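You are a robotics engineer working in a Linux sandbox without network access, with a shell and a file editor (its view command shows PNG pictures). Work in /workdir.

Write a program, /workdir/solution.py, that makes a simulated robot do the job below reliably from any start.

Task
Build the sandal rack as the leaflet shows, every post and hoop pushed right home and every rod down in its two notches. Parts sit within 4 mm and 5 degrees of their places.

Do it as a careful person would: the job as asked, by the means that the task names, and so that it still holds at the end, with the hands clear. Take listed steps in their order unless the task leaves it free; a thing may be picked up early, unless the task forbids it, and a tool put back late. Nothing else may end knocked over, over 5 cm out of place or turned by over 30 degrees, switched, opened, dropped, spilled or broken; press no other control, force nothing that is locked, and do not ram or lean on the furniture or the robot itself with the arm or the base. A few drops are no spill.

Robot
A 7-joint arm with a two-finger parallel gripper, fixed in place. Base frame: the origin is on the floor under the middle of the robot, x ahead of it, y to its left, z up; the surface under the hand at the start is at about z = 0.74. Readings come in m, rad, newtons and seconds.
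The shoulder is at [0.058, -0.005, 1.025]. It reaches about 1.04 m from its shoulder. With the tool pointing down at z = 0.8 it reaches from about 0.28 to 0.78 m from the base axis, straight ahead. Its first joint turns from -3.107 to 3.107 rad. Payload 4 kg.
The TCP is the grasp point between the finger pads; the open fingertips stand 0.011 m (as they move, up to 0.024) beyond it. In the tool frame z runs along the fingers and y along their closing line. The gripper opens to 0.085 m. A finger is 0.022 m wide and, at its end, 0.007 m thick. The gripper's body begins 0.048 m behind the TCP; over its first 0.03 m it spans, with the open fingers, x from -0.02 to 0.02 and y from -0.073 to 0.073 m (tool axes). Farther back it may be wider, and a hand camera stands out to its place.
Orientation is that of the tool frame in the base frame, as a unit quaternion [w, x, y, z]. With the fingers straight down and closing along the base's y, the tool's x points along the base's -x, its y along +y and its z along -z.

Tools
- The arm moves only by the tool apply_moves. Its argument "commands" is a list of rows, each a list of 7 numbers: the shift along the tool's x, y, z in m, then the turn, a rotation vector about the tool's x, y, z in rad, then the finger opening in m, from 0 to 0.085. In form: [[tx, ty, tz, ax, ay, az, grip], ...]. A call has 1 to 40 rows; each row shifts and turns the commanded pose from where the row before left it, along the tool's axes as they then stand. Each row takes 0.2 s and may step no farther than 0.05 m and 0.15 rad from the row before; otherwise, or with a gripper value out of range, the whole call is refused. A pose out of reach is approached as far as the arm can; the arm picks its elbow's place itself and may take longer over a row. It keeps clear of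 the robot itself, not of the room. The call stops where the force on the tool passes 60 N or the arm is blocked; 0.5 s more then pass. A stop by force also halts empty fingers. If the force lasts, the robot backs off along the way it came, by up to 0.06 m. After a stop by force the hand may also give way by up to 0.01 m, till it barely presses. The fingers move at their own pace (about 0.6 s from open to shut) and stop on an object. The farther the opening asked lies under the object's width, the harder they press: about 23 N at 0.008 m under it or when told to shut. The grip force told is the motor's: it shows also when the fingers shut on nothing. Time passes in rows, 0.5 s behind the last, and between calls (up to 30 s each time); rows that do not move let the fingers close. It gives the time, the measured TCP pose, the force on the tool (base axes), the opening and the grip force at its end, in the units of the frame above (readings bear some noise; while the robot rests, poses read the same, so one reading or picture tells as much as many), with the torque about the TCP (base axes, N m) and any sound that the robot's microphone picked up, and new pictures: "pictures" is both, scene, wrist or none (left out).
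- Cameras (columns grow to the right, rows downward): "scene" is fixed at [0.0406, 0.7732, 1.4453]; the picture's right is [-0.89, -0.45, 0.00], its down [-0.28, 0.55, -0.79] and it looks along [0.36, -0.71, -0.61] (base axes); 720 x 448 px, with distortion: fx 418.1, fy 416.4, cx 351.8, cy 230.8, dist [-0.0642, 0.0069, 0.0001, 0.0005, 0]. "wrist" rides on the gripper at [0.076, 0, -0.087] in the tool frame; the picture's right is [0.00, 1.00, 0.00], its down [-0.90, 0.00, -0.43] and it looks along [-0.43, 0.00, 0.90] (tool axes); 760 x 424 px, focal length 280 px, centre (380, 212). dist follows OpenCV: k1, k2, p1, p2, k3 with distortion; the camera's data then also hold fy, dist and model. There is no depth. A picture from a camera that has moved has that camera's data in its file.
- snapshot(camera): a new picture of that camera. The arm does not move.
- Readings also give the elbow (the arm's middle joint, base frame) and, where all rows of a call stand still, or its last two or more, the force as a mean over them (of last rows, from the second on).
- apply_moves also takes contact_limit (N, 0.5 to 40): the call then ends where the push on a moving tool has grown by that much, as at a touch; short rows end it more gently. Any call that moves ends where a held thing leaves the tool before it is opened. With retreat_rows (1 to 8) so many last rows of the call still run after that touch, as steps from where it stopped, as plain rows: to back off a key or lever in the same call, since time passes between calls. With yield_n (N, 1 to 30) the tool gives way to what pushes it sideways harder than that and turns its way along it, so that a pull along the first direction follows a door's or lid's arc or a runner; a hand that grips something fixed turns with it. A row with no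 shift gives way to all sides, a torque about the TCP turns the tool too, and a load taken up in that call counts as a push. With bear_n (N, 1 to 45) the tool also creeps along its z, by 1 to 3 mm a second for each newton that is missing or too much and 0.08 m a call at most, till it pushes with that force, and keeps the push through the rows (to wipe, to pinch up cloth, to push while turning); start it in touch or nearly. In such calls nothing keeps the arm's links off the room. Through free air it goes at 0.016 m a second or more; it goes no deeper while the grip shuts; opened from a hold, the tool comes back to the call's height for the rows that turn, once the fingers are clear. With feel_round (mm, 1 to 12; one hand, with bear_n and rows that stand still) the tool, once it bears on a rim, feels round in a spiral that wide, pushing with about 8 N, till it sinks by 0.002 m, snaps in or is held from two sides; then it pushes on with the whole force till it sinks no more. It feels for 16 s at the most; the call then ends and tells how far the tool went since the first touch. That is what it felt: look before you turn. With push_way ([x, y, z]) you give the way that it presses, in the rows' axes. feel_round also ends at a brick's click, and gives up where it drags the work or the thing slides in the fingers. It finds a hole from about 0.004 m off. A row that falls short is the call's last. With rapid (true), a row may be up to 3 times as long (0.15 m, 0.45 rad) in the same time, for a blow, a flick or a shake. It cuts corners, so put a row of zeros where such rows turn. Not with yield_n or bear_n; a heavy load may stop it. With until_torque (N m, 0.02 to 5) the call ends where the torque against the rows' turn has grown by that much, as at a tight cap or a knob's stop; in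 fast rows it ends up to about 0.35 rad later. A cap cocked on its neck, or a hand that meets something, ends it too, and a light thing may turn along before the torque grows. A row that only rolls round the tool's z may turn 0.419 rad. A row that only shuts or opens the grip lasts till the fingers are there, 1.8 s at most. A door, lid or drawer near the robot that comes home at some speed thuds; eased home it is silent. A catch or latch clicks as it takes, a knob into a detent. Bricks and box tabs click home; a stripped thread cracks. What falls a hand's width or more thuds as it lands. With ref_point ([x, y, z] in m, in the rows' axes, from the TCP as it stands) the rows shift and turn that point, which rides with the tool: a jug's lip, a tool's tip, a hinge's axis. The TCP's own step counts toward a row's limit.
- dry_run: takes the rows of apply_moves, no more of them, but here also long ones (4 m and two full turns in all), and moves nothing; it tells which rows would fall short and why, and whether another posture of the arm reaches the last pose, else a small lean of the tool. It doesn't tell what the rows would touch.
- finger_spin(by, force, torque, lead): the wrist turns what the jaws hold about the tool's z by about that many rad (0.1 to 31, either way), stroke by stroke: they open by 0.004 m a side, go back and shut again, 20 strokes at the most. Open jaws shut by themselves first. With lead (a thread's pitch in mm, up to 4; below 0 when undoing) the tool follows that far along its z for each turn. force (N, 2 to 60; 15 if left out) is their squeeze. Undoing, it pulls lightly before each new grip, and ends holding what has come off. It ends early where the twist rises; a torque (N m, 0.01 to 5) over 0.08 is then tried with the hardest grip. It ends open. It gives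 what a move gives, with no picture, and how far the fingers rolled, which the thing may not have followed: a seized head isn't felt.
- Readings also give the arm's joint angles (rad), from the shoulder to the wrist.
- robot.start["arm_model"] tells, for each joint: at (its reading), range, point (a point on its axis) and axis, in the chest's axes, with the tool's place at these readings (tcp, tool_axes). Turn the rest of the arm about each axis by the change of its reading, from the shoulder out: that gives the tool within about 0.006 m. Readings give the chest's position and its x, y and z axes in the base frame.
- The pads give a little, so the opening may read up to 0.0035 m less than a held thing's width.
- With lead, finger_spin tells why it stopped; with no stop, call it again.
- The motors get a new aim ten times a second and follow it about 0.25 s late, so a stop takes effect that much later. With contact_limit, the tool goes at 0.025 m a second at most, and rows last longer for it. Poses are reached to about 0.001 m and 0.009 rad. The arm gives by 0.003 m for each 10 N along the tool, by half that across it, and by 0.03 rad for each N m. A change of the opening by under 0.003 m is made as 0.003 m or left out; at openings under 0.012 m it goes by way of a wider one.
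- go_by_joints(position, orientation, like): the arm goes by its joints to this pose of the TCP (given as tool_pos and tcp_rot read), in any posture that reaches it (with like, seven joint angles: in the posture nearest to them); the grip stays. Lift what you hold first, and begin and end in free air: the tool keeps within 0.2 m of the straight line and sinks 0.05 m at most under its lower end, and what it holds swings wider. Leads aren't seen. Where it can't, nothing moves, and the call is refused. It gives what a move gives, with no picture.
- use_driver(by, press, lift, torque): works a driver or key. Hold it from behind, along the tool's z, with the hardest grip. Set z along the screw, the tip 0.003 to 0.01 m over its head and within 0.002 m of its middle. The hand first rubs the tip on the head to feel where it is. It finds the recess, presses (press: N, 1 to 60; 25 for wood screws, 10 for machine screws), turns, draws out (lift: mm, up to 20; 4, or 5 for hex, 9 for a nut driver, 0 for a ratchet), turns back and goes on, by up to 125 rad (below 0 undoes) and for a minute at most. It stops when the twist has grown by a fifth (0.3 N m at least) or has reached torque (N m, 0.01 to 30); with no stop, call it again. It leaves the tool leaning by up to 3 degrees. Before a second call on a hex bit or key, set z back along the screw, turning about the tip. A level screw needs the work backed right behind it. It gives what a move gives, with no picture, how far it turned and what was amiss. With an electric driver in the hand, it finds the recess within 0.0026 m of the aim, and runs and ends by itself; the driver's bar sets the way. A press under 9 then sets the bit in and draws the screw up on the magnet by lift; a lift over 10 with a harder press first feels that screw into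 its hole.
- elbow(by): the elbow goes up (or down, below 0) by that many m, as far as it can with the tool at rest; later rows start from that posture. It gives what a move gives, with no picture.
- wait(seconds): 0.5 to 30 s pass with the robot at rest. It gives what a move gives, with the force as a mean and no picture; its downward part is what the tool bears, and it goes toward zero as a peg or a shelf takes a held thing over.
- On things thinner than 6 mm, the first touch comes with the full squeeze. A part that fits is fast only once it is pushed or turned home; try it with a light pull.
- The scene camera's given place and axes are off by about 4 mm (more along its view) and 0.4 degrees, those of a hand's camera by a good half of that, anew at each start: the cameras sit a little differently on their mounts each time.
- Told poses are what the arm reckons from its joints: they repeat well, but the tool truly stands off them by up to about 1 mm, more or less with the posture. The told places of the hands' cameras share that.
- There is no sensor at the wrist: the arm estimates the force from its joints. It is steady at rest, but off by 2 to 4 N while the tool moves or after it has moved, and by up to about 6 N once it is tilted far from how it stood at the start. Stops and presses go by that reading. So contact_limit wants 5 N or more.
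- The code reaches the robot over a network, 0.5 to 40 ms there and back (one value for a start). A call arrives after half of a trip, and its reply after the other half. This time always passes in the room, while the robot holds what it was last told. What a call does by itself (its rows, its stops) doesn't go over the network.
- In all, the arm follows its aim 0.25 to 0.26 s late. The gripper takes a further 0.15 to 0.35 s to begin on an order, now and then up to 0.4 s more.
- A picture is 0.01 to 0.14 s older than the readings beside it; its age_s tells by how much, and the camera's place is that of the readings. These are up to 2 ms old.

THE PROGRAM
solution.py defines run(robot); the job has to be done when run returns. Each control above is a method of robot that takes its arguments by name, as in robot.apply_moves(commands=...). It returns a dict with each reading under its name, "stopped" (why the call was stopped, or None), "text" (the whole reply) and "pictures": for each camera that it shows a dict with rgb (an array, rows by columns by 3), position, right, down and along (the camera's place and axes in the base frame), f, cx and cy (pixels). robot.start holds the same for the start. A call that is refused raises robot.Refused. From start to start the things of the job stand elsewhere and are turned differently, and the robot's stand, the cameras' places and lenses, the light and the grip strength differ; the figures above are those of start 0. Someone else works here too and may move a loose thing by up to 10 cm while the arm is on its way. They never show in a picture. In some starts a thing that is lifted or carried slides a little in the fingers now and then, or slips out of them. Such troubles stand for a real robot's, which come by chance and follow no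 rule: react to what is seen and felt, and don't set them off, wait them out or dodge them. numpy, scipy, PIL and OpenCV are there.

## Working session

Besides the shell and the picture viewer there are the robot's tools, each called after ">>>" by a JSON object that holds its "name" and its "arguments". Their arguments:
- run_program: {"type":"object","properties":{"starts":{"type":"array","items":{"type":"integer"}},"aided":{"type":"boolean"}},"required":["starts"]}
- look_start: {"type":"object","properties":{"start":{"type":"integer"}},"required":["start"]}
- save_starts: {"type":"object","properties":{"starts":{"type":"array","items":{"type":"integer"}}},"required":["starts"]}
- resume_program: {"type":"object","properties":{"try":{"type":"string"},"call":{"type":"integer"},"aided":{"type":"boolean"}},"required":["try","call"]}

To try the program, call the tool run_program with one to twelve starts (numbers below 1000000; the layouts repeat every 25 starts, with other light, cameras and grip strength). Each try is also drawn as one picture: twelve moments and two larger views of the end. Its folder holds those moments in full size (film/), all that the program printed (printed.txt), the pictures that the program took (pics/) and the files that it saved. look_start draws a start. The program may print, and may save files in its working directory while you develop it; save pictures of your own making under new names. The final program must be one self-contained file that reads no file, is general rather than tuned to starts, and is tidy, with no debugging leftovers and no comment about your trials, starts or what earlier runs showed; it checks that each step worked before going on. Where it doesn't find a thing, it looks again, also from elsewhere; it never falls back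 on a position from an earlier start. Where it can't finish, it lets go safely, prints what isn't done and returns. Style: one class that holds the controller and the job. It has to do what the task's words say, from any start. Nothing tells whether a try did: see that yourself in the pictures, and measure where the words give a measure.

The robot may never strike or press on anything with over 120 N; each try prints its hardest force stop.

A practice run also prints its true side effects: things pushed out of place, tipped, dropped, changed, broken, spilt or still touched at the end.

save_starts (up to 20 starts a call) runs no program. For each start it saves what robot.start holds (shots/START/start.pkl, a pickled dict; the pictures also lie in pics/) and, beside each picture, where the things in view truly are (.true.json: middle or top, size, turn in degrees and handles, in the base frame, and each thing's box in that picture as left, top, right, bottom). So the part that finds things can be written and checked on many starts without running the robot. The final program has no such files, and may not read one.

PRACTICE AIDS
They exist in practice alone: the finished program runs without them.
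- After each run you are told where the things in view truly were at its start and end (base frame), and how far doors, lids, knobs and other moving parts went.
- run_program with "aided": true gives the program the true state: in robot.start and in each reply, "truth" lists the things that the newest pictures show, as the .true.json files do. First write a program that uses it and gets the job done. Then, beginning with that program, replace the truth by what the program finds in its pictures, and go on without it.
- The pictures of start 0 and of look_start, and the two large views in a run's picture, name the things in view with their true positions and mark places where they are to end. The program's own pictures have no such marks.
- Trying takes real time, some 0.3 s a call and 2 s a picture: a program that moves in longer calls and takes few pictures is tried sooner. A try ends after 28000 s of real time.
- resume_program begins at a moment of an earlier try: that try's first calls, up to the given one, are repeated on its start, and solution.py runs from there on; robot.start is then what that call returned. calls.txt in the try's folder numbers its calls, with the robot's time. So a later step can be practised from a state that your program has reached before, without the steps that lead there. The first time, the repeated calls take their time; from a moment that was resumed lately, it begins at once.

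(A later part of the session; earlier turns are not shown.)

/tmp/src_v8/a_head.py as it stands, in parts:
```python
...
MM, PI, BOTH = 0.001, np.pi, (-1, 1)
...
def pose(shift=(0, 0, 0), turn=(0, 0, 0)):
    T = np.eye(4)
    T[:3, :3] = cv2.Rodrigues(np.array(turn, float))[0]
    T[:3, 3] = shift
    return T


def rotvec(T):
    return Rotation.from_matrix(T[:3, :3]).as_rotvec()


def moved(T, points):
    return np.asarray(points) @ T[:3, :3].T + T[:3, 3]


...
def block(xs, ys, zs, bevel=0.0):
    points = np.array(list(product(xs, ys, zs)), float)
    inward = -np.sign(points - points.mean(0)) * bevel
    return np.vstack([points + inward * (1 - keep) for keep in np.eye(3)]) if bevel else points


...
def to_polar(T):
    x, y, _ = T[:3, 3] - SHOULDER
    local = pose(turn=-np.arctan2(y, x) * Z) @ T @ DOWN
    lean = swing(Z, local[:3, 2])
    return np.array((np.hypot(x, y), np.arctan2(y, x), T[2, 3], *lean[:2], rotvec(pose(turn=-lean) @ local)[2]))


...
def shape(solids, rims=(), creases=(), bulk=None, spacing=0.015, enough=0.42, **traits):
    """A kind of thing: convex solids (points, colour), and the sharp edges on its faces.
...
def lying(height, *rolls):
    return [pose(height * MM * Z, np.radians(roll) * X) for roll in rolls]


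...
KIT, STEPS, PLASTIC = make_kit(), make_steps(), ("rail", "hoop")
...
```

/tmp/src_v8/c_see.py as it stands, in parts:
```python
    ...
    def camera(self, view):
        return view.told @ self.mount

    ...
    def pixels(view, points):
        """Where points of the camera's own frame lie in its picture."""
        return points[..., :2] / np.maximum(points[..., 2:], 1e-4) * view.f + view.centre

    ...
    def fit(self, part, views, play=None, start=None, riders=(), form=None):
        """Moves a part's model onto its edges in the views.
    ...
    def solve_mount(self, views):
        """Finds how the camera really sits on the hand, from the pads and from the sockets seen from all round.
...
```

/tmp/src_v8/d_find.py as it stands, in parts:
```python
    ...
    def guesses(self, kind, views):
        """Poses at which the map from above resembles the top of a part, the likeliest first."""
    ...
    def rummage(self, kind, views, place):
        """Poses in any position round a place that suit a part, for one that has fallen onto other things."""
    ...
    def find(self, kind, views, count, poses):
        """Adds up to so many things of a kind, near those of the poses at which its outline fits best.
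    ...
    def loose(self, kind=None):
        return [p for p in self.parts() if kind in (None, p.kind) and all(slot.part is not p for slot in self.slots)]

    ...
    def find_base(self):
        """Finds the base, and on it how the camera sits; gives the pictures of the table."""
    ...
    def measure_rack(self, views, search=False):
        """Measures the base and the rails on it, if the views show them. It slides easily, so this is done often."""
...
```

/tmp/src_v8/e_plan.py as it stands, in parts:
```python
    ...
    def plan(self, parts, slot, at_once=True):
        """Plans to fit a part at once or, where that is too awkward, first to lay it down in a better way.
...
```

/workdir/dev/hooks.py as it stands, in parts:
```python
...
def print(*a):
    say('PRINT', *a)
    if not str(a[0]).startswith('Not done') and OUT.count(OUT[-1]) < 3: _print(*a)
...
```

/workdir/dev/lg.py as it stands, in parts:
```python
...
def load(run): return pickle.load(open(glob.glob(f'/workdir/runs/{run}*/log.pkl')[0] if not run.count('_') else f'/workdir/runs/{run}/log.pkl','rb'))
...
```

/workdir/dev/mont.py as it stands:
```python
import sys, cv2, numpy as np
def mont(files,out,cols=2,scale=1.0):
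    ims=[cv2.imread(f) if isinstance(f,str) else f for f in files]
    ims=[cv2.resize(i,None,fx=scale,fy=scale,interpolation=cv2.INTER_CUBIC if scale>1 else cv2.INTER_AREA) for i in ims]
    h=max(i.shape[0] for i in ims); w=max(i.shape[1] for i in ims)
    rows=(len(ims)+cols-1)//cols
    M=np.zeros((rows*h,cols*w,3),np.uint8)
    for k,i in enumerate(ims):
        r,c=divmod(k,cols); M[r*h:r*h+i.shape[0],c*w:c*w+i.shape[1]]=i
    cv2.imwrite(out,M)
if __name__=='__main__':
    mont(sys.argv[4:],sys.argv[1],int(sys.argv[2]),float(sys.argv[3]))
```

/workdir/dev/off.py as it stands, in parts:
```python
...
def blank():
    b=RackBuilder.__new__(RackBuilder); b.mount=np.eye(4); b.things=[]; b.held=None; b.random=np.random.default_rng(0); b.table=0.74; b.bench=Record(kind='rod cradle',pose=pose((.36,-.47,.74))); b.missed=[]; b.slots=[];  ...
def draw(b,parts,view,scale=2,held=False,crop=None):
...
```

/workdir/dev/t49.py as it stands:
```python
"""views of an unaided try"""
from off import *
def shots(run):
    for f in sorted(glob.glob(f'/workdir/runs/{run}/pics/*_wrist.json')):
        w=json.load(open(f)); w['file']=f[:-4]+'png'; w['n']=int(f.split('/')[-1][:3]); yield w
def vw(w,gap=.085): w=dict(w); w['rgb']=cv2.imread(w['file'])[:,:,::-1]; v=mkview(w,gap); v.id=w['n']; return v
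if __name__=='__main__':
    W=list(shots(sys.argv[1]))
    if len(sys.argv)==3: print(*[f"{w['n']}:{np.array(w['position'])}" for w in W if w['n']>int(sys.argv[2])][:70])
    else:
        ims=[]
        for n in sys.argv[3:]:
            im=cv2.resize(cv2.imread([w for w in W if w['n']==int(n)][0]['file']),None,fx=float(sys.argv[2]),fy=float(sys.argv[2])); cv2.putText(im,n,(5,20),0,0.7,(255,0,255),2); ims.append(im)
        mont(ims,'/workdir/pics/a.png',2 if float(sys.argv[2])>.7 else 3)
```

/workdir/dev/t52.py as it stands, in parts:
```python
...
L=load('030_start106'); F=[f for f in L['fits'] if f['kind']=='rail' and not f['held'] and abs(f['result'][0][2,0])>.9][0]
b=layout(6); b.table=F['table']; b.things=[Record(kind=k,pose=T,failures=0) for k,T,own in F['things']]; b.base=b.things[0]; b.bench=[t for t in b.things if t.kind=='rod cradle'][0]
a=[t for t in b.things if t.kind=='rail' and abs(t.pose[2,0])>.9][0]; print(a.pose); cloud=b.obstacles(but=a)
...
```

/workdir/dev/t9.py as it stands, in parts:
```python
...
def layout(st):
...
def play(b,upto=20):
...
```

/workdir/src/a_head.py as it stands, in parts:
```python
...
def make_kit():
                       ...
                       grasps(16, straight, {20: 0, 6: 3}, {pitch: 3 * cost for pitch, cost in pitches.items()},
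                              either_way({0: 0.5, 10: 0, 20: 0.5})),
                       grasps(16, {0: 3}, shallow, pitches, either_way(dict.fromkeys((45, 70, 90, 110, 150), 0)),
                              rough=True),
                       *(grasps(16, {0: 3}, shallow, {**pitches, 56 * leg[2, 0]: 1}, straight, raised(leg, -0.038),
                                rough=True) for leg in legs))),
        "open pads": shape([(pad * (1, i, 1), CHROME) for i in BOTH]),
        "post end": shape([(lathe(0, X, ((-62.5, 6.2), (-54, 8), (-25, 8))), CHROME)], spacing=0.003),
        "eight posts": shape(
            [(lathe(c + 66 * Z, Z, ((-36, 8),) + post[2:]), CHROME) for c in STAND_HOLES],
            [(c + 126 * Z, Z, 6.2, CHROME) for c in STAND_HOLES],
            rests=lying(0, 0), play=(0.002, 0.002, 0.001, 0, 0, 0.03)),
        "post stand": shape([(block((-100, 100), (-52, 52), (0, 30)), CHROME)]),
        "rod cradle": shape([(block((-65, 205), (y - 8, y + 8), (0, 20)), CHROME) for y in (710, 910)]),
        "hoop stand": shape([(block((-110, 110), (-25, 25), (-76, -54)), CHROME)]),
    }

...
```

View /workdir/pics/b.png

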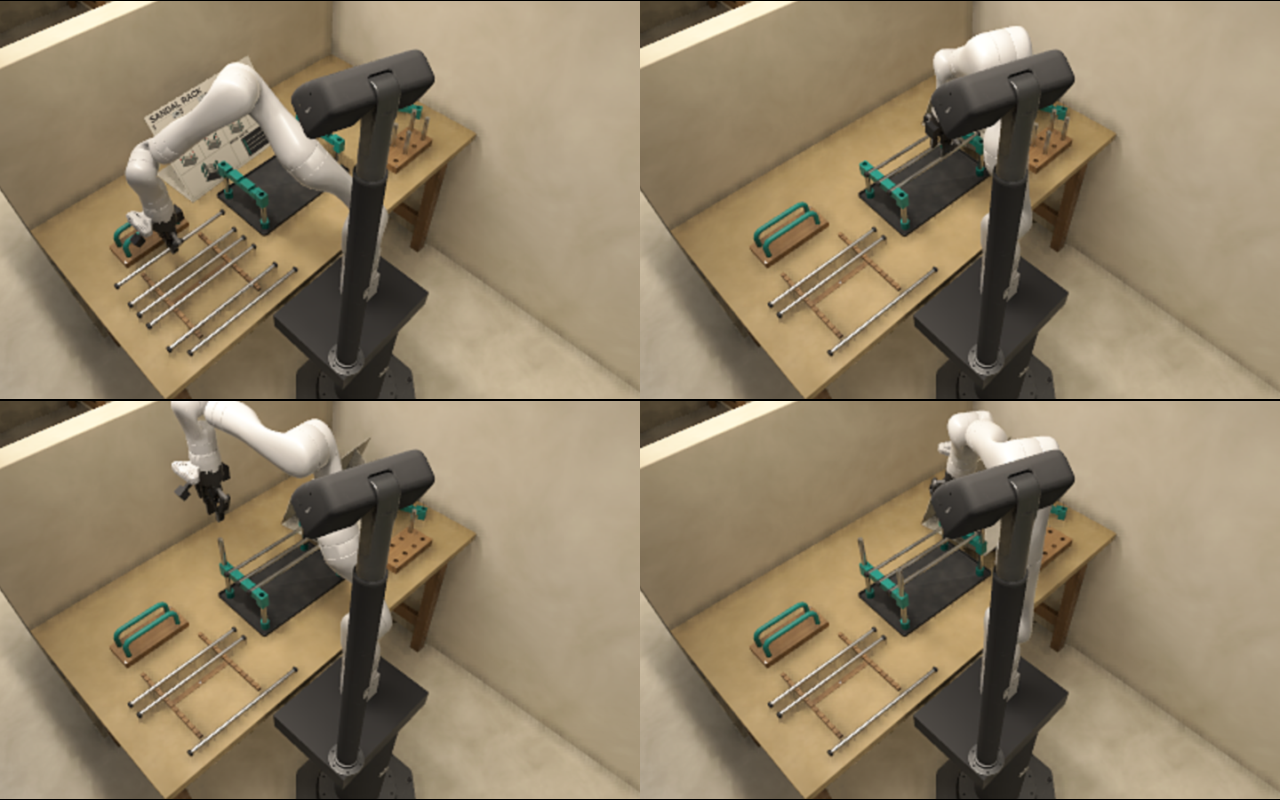

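```bash
cd /workdir/dev; export OMP_NUM_THREADS=1; python3 t49.py 033_start7009 160 | cut -c1-330; python3 - <<'EOF'
from t49 import *
W=[w for w in shots('033_start7009') if 163<w['n']<189]
for w in W: v=vw(w); print(w['n'], v.tool[:3,3]*1e3, to_polar(v.tool))
import os; os.system('python3 t49.py 033_start7009 0.6 '+' '.join(str(w['n']) for w in W[-7:-1]))
EOF
```

```text
161:[0.54 0.03 1.02] 164:[0.54 0.03 0.99] 165:[0.54 0.03 0.99] 167:[0.54 0.03 1.05] 169:[0.49 0.11 1.08] 172:[0.49 0.37 0.93] 173:[0.49 0.37 0.86] 175:[0.49 0.37 0.9 ] 177:[ 0.53 -0.3   1.04] 179:[ 0.53 -0.21  1.01] 187:[ 0.53 -0.21  1.04] 188:[ 0.6  -0.13  1.07] 191:[0.27 0.37 0.93] 192:[0.27 0.37 0.86] 194:[0.27 0.37 0.9 ] 197
164 [482.3   31.59 888.41] [ 0.42  0.07  0.89 -0.01 -0.21 -0.08]
165 [482.5   31.9  888.41] [ 0.42  0.08  0.89 -0.01 -0.21 -0.08]
167 [482.4   31.69 948.76] [ 0.42  0.07  0.95 -0.01 -0.21 -0.08]
169 [485.54  32.08 990.4 ] [ 0.43  0.08  0.99 -0.    0.    1.49]
172 [495.05 290.86 839.37] [ 0.52  0.59  0.84 -0.01  0.    0.99]
173 [493.85 290.68 769.02] [0.52 0.59 0.77 0.   0.   0.98]
175 [494.17 290.35 809.35] [0.52 0.59 0.81 0.   0.   0.99]
177 [ 533.41 -219.58  951.72] [ 0.52 -0.43  0.95  0.   -0.   -1.14]
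179 [ 529.21 -131.7   918.53] [ 0.49 -0.27  0.92 -0.01 -0.   -1.33]
187 [ 529.32 -130.31  956.26] [ 0.49 -0.27  0.96 -0.   -0.   -1.33]
188 [ 529.12 -131.75  985.01] [ 0.49 -0.27  0.99 -0.   -0.    0.25]
```

View /workdir/pics/a.png

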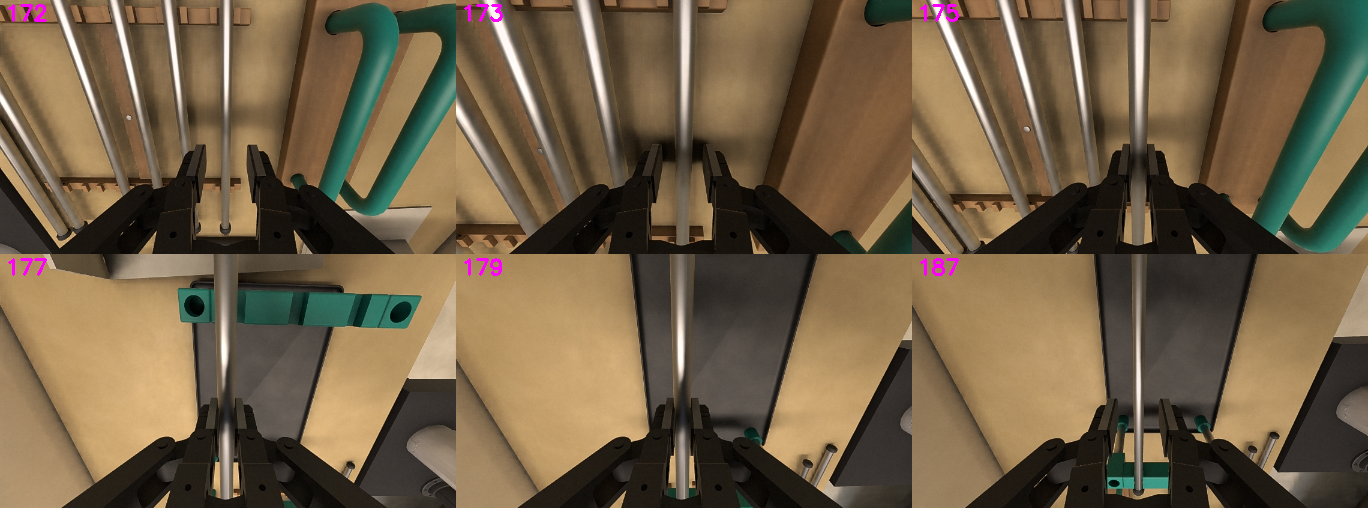

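```bash
cd /workdir; for r in runs/033_start70{07,08,09,10,11,12}; do echo $r $(stat -c '%y' $r/printed.txt $r/pics $r/film | cut -c12-19); done; free -m; cat /sys/fs/cgroup/memory.max /sys/fs/cgroup/memory.events 2>/dev/null; df -h /workdir /tmp | cat; du -sh runs; python3 - <<'EOF'
import json,glob,collections
c=collections.Counter()
for f in glob.glob('/workdir/shots/*/pics/*.true.json'):
    for t in json.load(open(f))['things']: c[t['name']]+=1
print(c)
EOF
```

```text
runs/033_start7007 11:41:05 11:41:01 11:41:34
runs/033_start7008 11:44:41 11:44:37 11:45:11
runs/033_start7009 11:30:06 11:31:09 11:35:04
runs/033_start7010 11:36:34 11:36:24 11:37:00
runs/033_start7011 11:40:37 11:40:33 11:41:04
runs/033_start7012 11:53:03 11:52:59 11:53:42
               total        used        free      shared  buff/cache   available
Mem:            3984         382        3602          13         248        3602
Swap:              0           0           0
Filesystem      Size  Used Avail Use% Mounted on
/dev/vda        252G   16G   67G  19% /
/dev/vda        252G   16G   67G  19% /
14G	runs
Counter({'short post': 386, 'side rail': 198, 'shelf rod': 166, 'rack base': 50})
```

```bash
cd /workdir/dev; cat > t54.py <<'EOF'
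"""first and last film frame overlaid: red = only at the start, cyan = only at the end"""
import cv2,glob,numpy as np,sys
from mont import mont
ims=[]
for r in sorted(sum((glob.glob(f'../runs/{p}*') for p in sys.argv[1:]),[])):
    F=sorted(glob.glob(r+'/film/*.png')); a,b=(cv2.imread(f,0) for f in (F[0],F[-1]))
    im=cv2.resize(np.dstack([b,b,a])[:,:560],None,fx=.45,fy=.45,interpolation=cv2.INTER_AREA); cv2.putText(im,r.split('/')[-1].replace('start',''),(3,14),0,0.45,(0,255,255),1); ims.append(im)
mont(ims,'../pics/a.png',6)
EOF
python3 t54.py 028 033
```

```text
(no output)
```

View /workdir/pics/a.png

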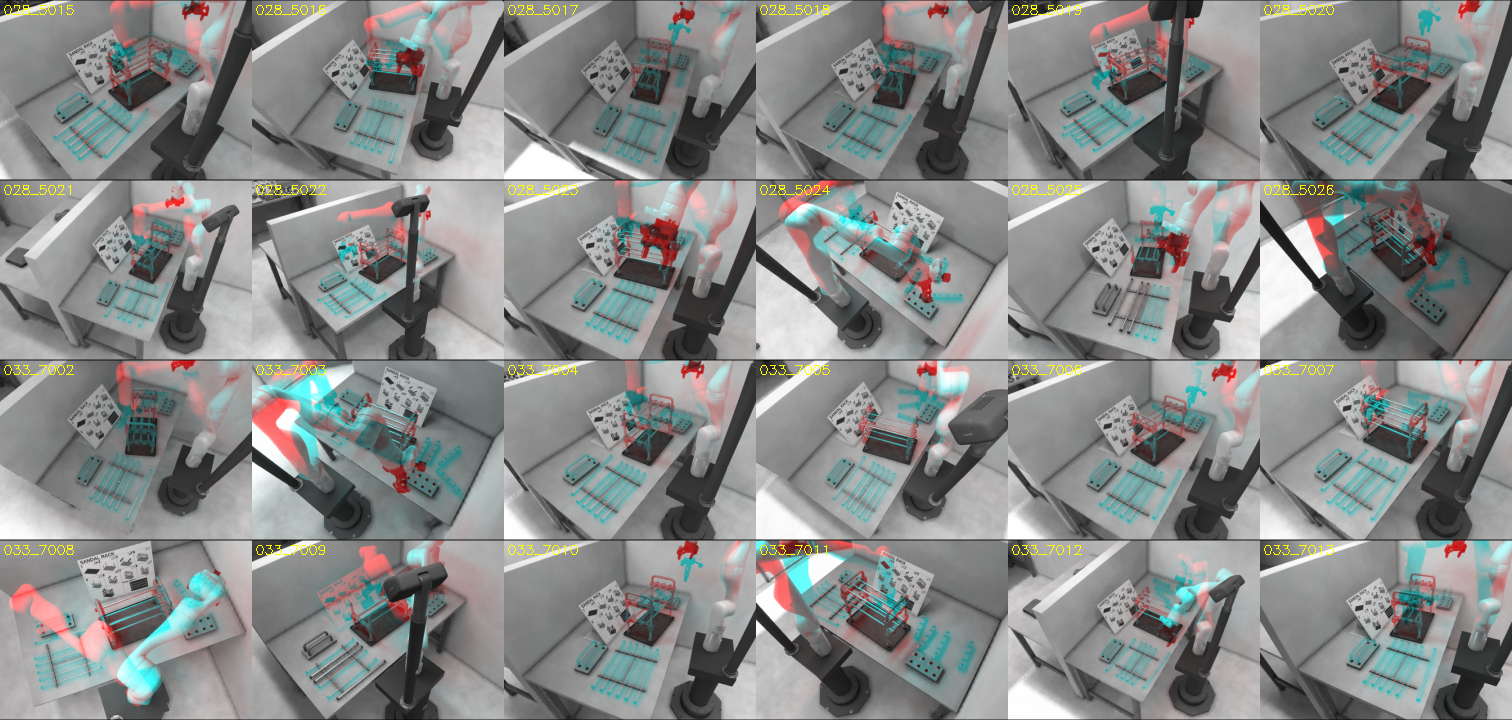

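```bash
cd /workdir/dev; export OMP_NUM_THREADS=1; cat > t55.py <<'EOF'
from t49 import *
import t9, tracemalloc, resource
b=t9.layout(9); t9.play(b,13)
V=[vw(w) for w in shots('033_start7009') if 300<w['n']<=321]
print('rss',resource.getrusage(0).ru_maxrss/1e3)
tracemalloc.start()
def m(name,f):
    tracemalloc.reset_peak(); t=time.time(); r=f(); print(name,[round(x/1e6) for x in tracemalloc.get_traced_memory()],round(time.time()-t),'s rss',resource.getrusage(0).ru_maxrss//1000,flush=True); return r
for k in('rail','rod'):
    m('rummage '+k,lambda:b.rummage(k,V,np.array((.565,-.55,.76))))
    g=m('guesses '+k,lambda:b.guesses(k,V))
m('rack',lambda:b.measure_rack(V[:8],True))
m('mount',lambda:b.solve_mount([vw(w) for w in list(shots('033_start7009'))[1:13]]))
m('plan',lambda:b.plan(b.loose('rail'),b.slots[13],False))
m('plan',lambda:b.plan(b.loose('rod'),b.slots[15],False))
EOF
python3 t55.py
```

```text
rss 165.2
rummage rail [0, 367] 27 s rss 530
guesses rail [0, 44] 3 s rss 530
rummage rod [0, 461] 25 s rss 635
guesses rod [0, 40] 2 s rss 635
rack [0, 30] 12 s rss 635
mount [0, 52] 3 s rss 635
plan [1, 5] 7 s rss 635
plan [1, 48] 19 s rss 635
```

```bash
cd /workdir/dev; export OMP_NUM_THREADS=1; python3 t49.py 033_start7009 0 | cut -c1-330; python3 - <<'EOF'
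from t49 import *
W=list(shots('033_start7009'))[1:13]
import os; os.system('python3 t49.py 033_start7009 1.0 '+' '.join(str(W[k]['n']) for k in (1,2,3,4)))
EOF
```

```text
3:[ 0.33 -0.48  1.16] 4:[ 0.58 -0.54  1.16] 6:[ 0.7  -0.31  1.16] 7:[ 0.48 -0.23  1.16] 9:[0.56 0.   1.16] 10:[0.7  0.27 1.16] 12:[0.48 0.23 1.16] 13:[0.3  0.38 1.16] 15:[ 0.46 -0.06  1.05] 17:[ 0.55 -0.09  1.02] 18:[ 0.52 -0.19  1.02] 20:[ 0.43 -0.17  1.05] 21:[ 0.39 -0.6   1.01] 23:[ 0.39 -0.6   0.94] 26:[ 0.39 -0.6   0.98] 27
```

View /workdir/pics/a.png

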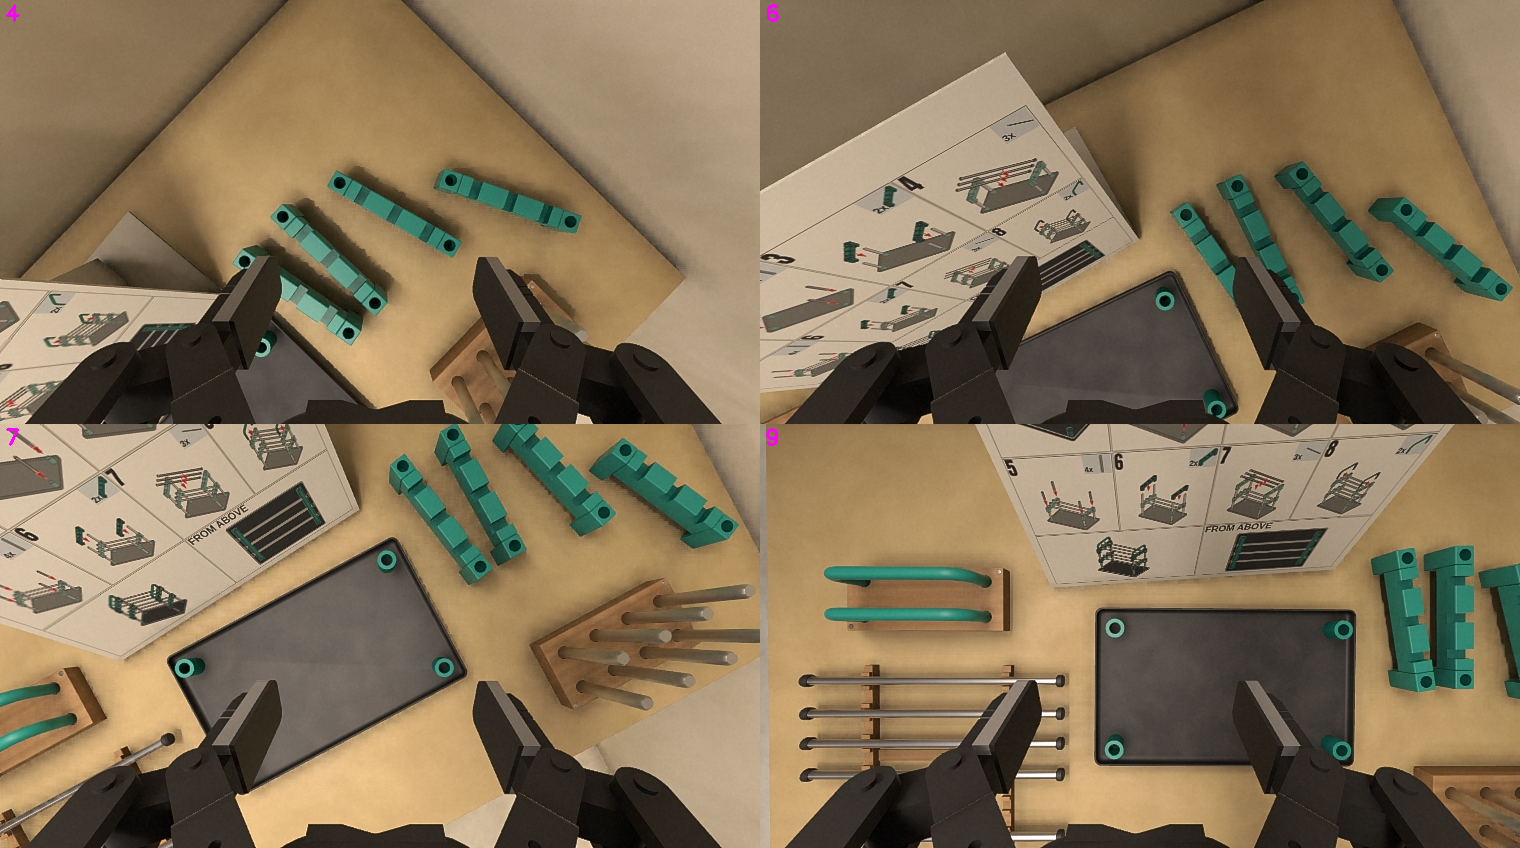

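```bash
cd /workdir/dev; export OMP_NUM_THREADS=1; cat > t56.py <<'EOF'
from t49 import *
def survey(run):
    V=[vw(w) for w in list(shots(run))[1:20]]
    U=[v for v,n in zip(V,V[1:]) if norm((v.tool-n.tool)[:3])>0.05][:12]
    b=blank(); b.bench=None; b.look_round=lambda:U[:8]; b.look_at=lambda *a:U[8:]; b.find_base(); return b,U
if __name__=='__main__':
    b,U=survey('033_start7009'); D={v.id:v for v in U}
    obs=[(7,(0,-1,0),(360,86)),(9,(0,-1,0),(573,146)),(6,(0,-1,0),(378,238)),(7,(0,1,0),(122,235)),(9,(0,1,0),(296,163)),(6,(0,-1,1),(245,53))]
    def T(x): return pose(x[:3],x[3]*Z)@pose(turn=x[4]*Y)
    def f(x): return np.concatenate([b.pixels(D[n],moved(inv(b.camera(D[n]))@T(x),np.array(p)*(0,x[5],x[6])))-s for n,p,s in obs])
    r=least_squares(f,[.63,-.1,.74,0,.3,.19,.3]); print(r.x*1e3,r.fun)
    import os; os.system('python3 t49.py 033_start7009 1.0 10 303 307 326')
EOF
python3 t56.py
```

```text
[645.57 -85.77 745.41  66.52 490.95 207.81 306.3 ] [-0.76 -0.6   0.05 -0.64  0.97  1.23  1.04 -0.35 -1.08 -0.19  0.    0.  ]
```

View /workdir/pics/a.png

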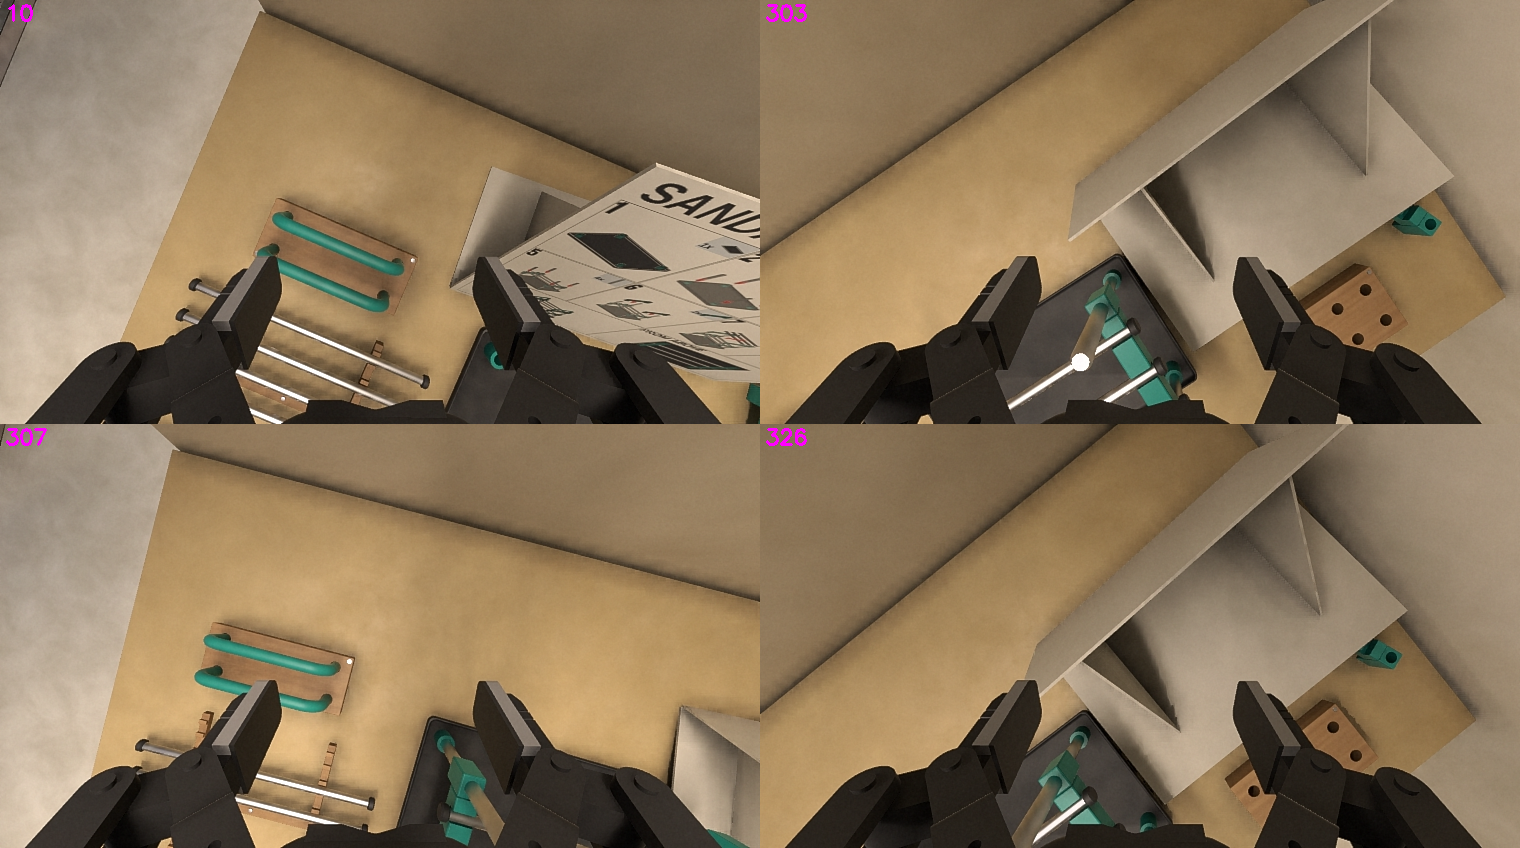

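```bash
cd /workdir/dev; export OMP_NUM_THREADS=1; cat > t57.py <<'EOF'
from t56 import *
import os
RUNS=[r.split('/')[-1] for r in sorted(glob.glob('../runs/028*')+glob.glob('../runs/033*'))]
def load(run):
    f=f'/tmp/sv_{run}.pkl'
    if not os.path.exists(f):
        b,U=survey(run); p=b.find('eight posts',U[:8],1,b.guesses('eight posts',U[:8])[:18])
        pickle.dump((b.mount,b.table,b.base.pose,p[0].pose,[v.id for v in U]),open(f,'wb'))
    m,t,B,P,ids=pickle.load(open(f,'rb')); b=blank(); b.mount,b.table=m,t; b.base=Record(kind='base',pose=B); b.bench=Record(kind='rod cradle',pose=pose(P[:3,3])); b.things=[b.base,b.bench]
    return b,[vw(w) for w in shots(run) if w['n'] in ids]
if __name__=='__main__':
    k=int(sys.argv[1])
    if k==0:
        b,U=load('033_start7009'); D={v.id:v for v in U}
        obs=[(7,(0,-1,0),(360,86)),(9,(0,-1,0),(573,146)),(6,(0,-1,0),(378,238)),(7,(0,1,0),(122,235)),(9,(0,1,0),(296,163)),(6,(0,-1,1),(245,53)),(10,(0,1,1),(657,163)),(10,(0,1,0),(450,287))]
        def T(x): return pose(x[:3],x[3]*Z)@pose(turn=x[4]*Y)
        def f(x): return np.concatenate([b.pixels(D[n],moved(inv(b.camera(D[n]))@T(x),np.array(p)*(0,x[5],x[6])))-s for n,p,s in obs]+[b.pixels(D[n],moved(inv(b.camera(D[n]))@pose(x[:3],x[3]*Z),(x[7],j*x[5],0)))-s for n,j,s in((10,1,(492,166)),(4,-1,(130,211)))])
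        r=least_squares(f,[.63,-.1,.74,0,.3,.19,.3,.15]); print(r.x*1e3,r.fun)
    for run in RUNS[k::2]:
        if run!='033_start7009': load(run)
EOF
python3 t57.py 1 & python3 t57.py 0; wait
```

```text
[646.15 -84.03 742.58  67.29 524.82 208.84 302.46 191.97] [-1.3  -0.   -1.74 -0.75  0.3   0.75  1.05  0.15 -2.37 -0.11  1.13 -0.71  0.16  0.12  0.18  0.42  0.53  0.84 -0.92  0.14]
```

```bash
cd /workdir/dev; export OMP_NUM_THREADS=1; cat > t58.py <<'EOF'
from t57 import *
PALE=(-0.4,0,0.9)
card=moved(pose((0,0,3),PI/6*Y),block((0,2),(-210,210),(0,300)))
KIT['leaflet']=shape([(card,PALE),(block((0,190),(-210,210),(0,2)),PALE)],spacing=0.06,rests=lying(0,0),play=(0.02,0.02,0,0,0,0.08))
for run in RUNS[int(sys.argv[1])::2]:
    b,U=load(run); b.things=[]; b.mount=np.eye(4); t=time.time()
    M=[b.fit(Record(kind='leaflet',pose=b.bench.pose@pose((x,y,0))),U[:8]) for x in(.27,.33,.39) for y in np.arange(.3,.56,.06)]
    M=[b.fit(Record(kind='leaflet',pose=m.pose),U[:8]) if m.share>.3 else m for m in M]
    m=max(M,key=lambda m:m.share); same=[norm((m.pose-k.pose)[:2,3])<.01 for k in M]
    print(run[-4:],(m.pose[:2,3]*1e3).round(),((m.pose-b.bench.pose)[:2,3]*1e3).round(),((m.pose-b.base.pose)[:2,3]*1e3).round(),round(rotvec(m.pose)[2],2),round(m.share,2),m.hits,sum(same),round(max([k.share for k,s in zip(M,same) if not s]+[0]),2),round(time.time()-t),flush=True)
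EOF
python3 t58.py 1 > /tmp/a1.txt & python3 t58.py 0; wait; cat /tmp/a1.txt
```

```text
5015 [709.  -8.] [348. 462.] [221.  57.] 0.12 0.53 159 3 0.39 2
5017 [683. -31.] [374. 489.] [218. 107.] -0.04 0.47 136 2 0.32 1
5019 [ 666. -193.] [355. 327.] [176. -70.] 0.04 0.39 125 4 0.22 1
5021 [ 661. -111.] [351. 408.] [247.   8.] -0.11 0.66 204 3 0.28 1
5023 [692. -93.] [332. 426.] [245. -54.] 0.03 0.84 246 1 0.44 1
5025 [ 732. -100.] [372. 420.] [213.  50.] -0.01 0.52 155 2 0.41 2
7002 [757. -28.] [347. 441.] [268.  56.] -0.03 0.52 134 4 0.35 2
7004 [673. -59.] [313. 361.] [216.  -1.] 0.03 0.86 243 2 0.46 2
7006 [697. -42.] [337. 427.] [192.  38.] 0.05 0.52 151 1 0.31 1
7008 [ 670. -119.] [360. 351.] [202.  -4.] -0.03 0.65 200 4 0.37 2
7010 [680.   6.] [271. 476.] [191.  84.] -0.03 0.44 125 1 0.28 1
7012 [724. -17.] [365. 453.] [253.  66.] -0.07 0.42 116 4 0.23 1
5016 [710.  53.] [350. 473.] [251.  81.] -0.01 0.63 183 3 0.37 1
5018 [652.  77.] [293. 447.] [181.  51.] -0.07 0.76 234 4 0.48 2
5020 [646.  49.] [286. 469.] [190.  58.] 0.17 0.7 250 2 0.41 2
5022 [661. -23.] [350. 446.] [171.  62.] 0.1 0.88 253 4 0.44 2
5024 [719. -10.] [358. 411.] [220.   7.] -0.04 0.4 107 3 0.32 1
5026 [671. -23.] [361. 447.] [189.  42.] 0.04 0.61 176 4 0.31 2
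7003 [781. -41.] [372. 428.] [244.  69.] 0.01 0.51 117 2 0.38 1
7005 [670. -84.] [360. 385.] [251. -55.] 0.01 0.77 225 4 0.44 2
7007 [717. -76.] [356. 343.] [242. -97.] 0.14 0.71 205 2 0.49 2
7009 [644. -82.] [333. 439.] [159.  47.] 0.07 0.62 207 2 0.34 1
7011 [ 618. -135.] [309. 435.] [221.  32.] -0.06 0.77 287 4 0.47 2
7013 [691.   7.] [332. 476.] [190.  75.] 0.01 0.38 109 1 0.33 1
```

```bash
cd /workdir/dev; export OMP_NUM_THREADS=1; cat > t59.py <<'EOF'
from t57 import *
PALE=(-0.4,0,0.9)
card=moved(pose((0,0,3),PI/6*Y),block((0,2),(-210,210),(0,300)))
KIT['leaflet']=shape([(card,PALE),(block((0,190),(-210,210),(0,2)),PALE)],spacing=0.03,rests=lying(0,0),play=(0.02,0.02,0,0,0,0.08))
ims=[]
for run,x,y,a in(('033_start7013',.691,.007,.01),('028_start5019',.666,-.193,.04),('033_start7010',.68,.006,-.03)):
    b,U=load(run); b.things=[]; p=Record(kind='leaflet',pose=pose((x,y,b.table),a*Z)); m=b.fit(p,U[:8]); print(m.share)
    ims+=[cv2.resize(draw(b,[(p,m.pose)],U[k],1),None,fx=.67,fy=.67) for k in(2,4,5)]
mont(ims,'../pics/a.png',3)
EOF
python3 t59.py
```

```text
0.5948283470126203
0.6311541565778854
0.6087190045653926
```

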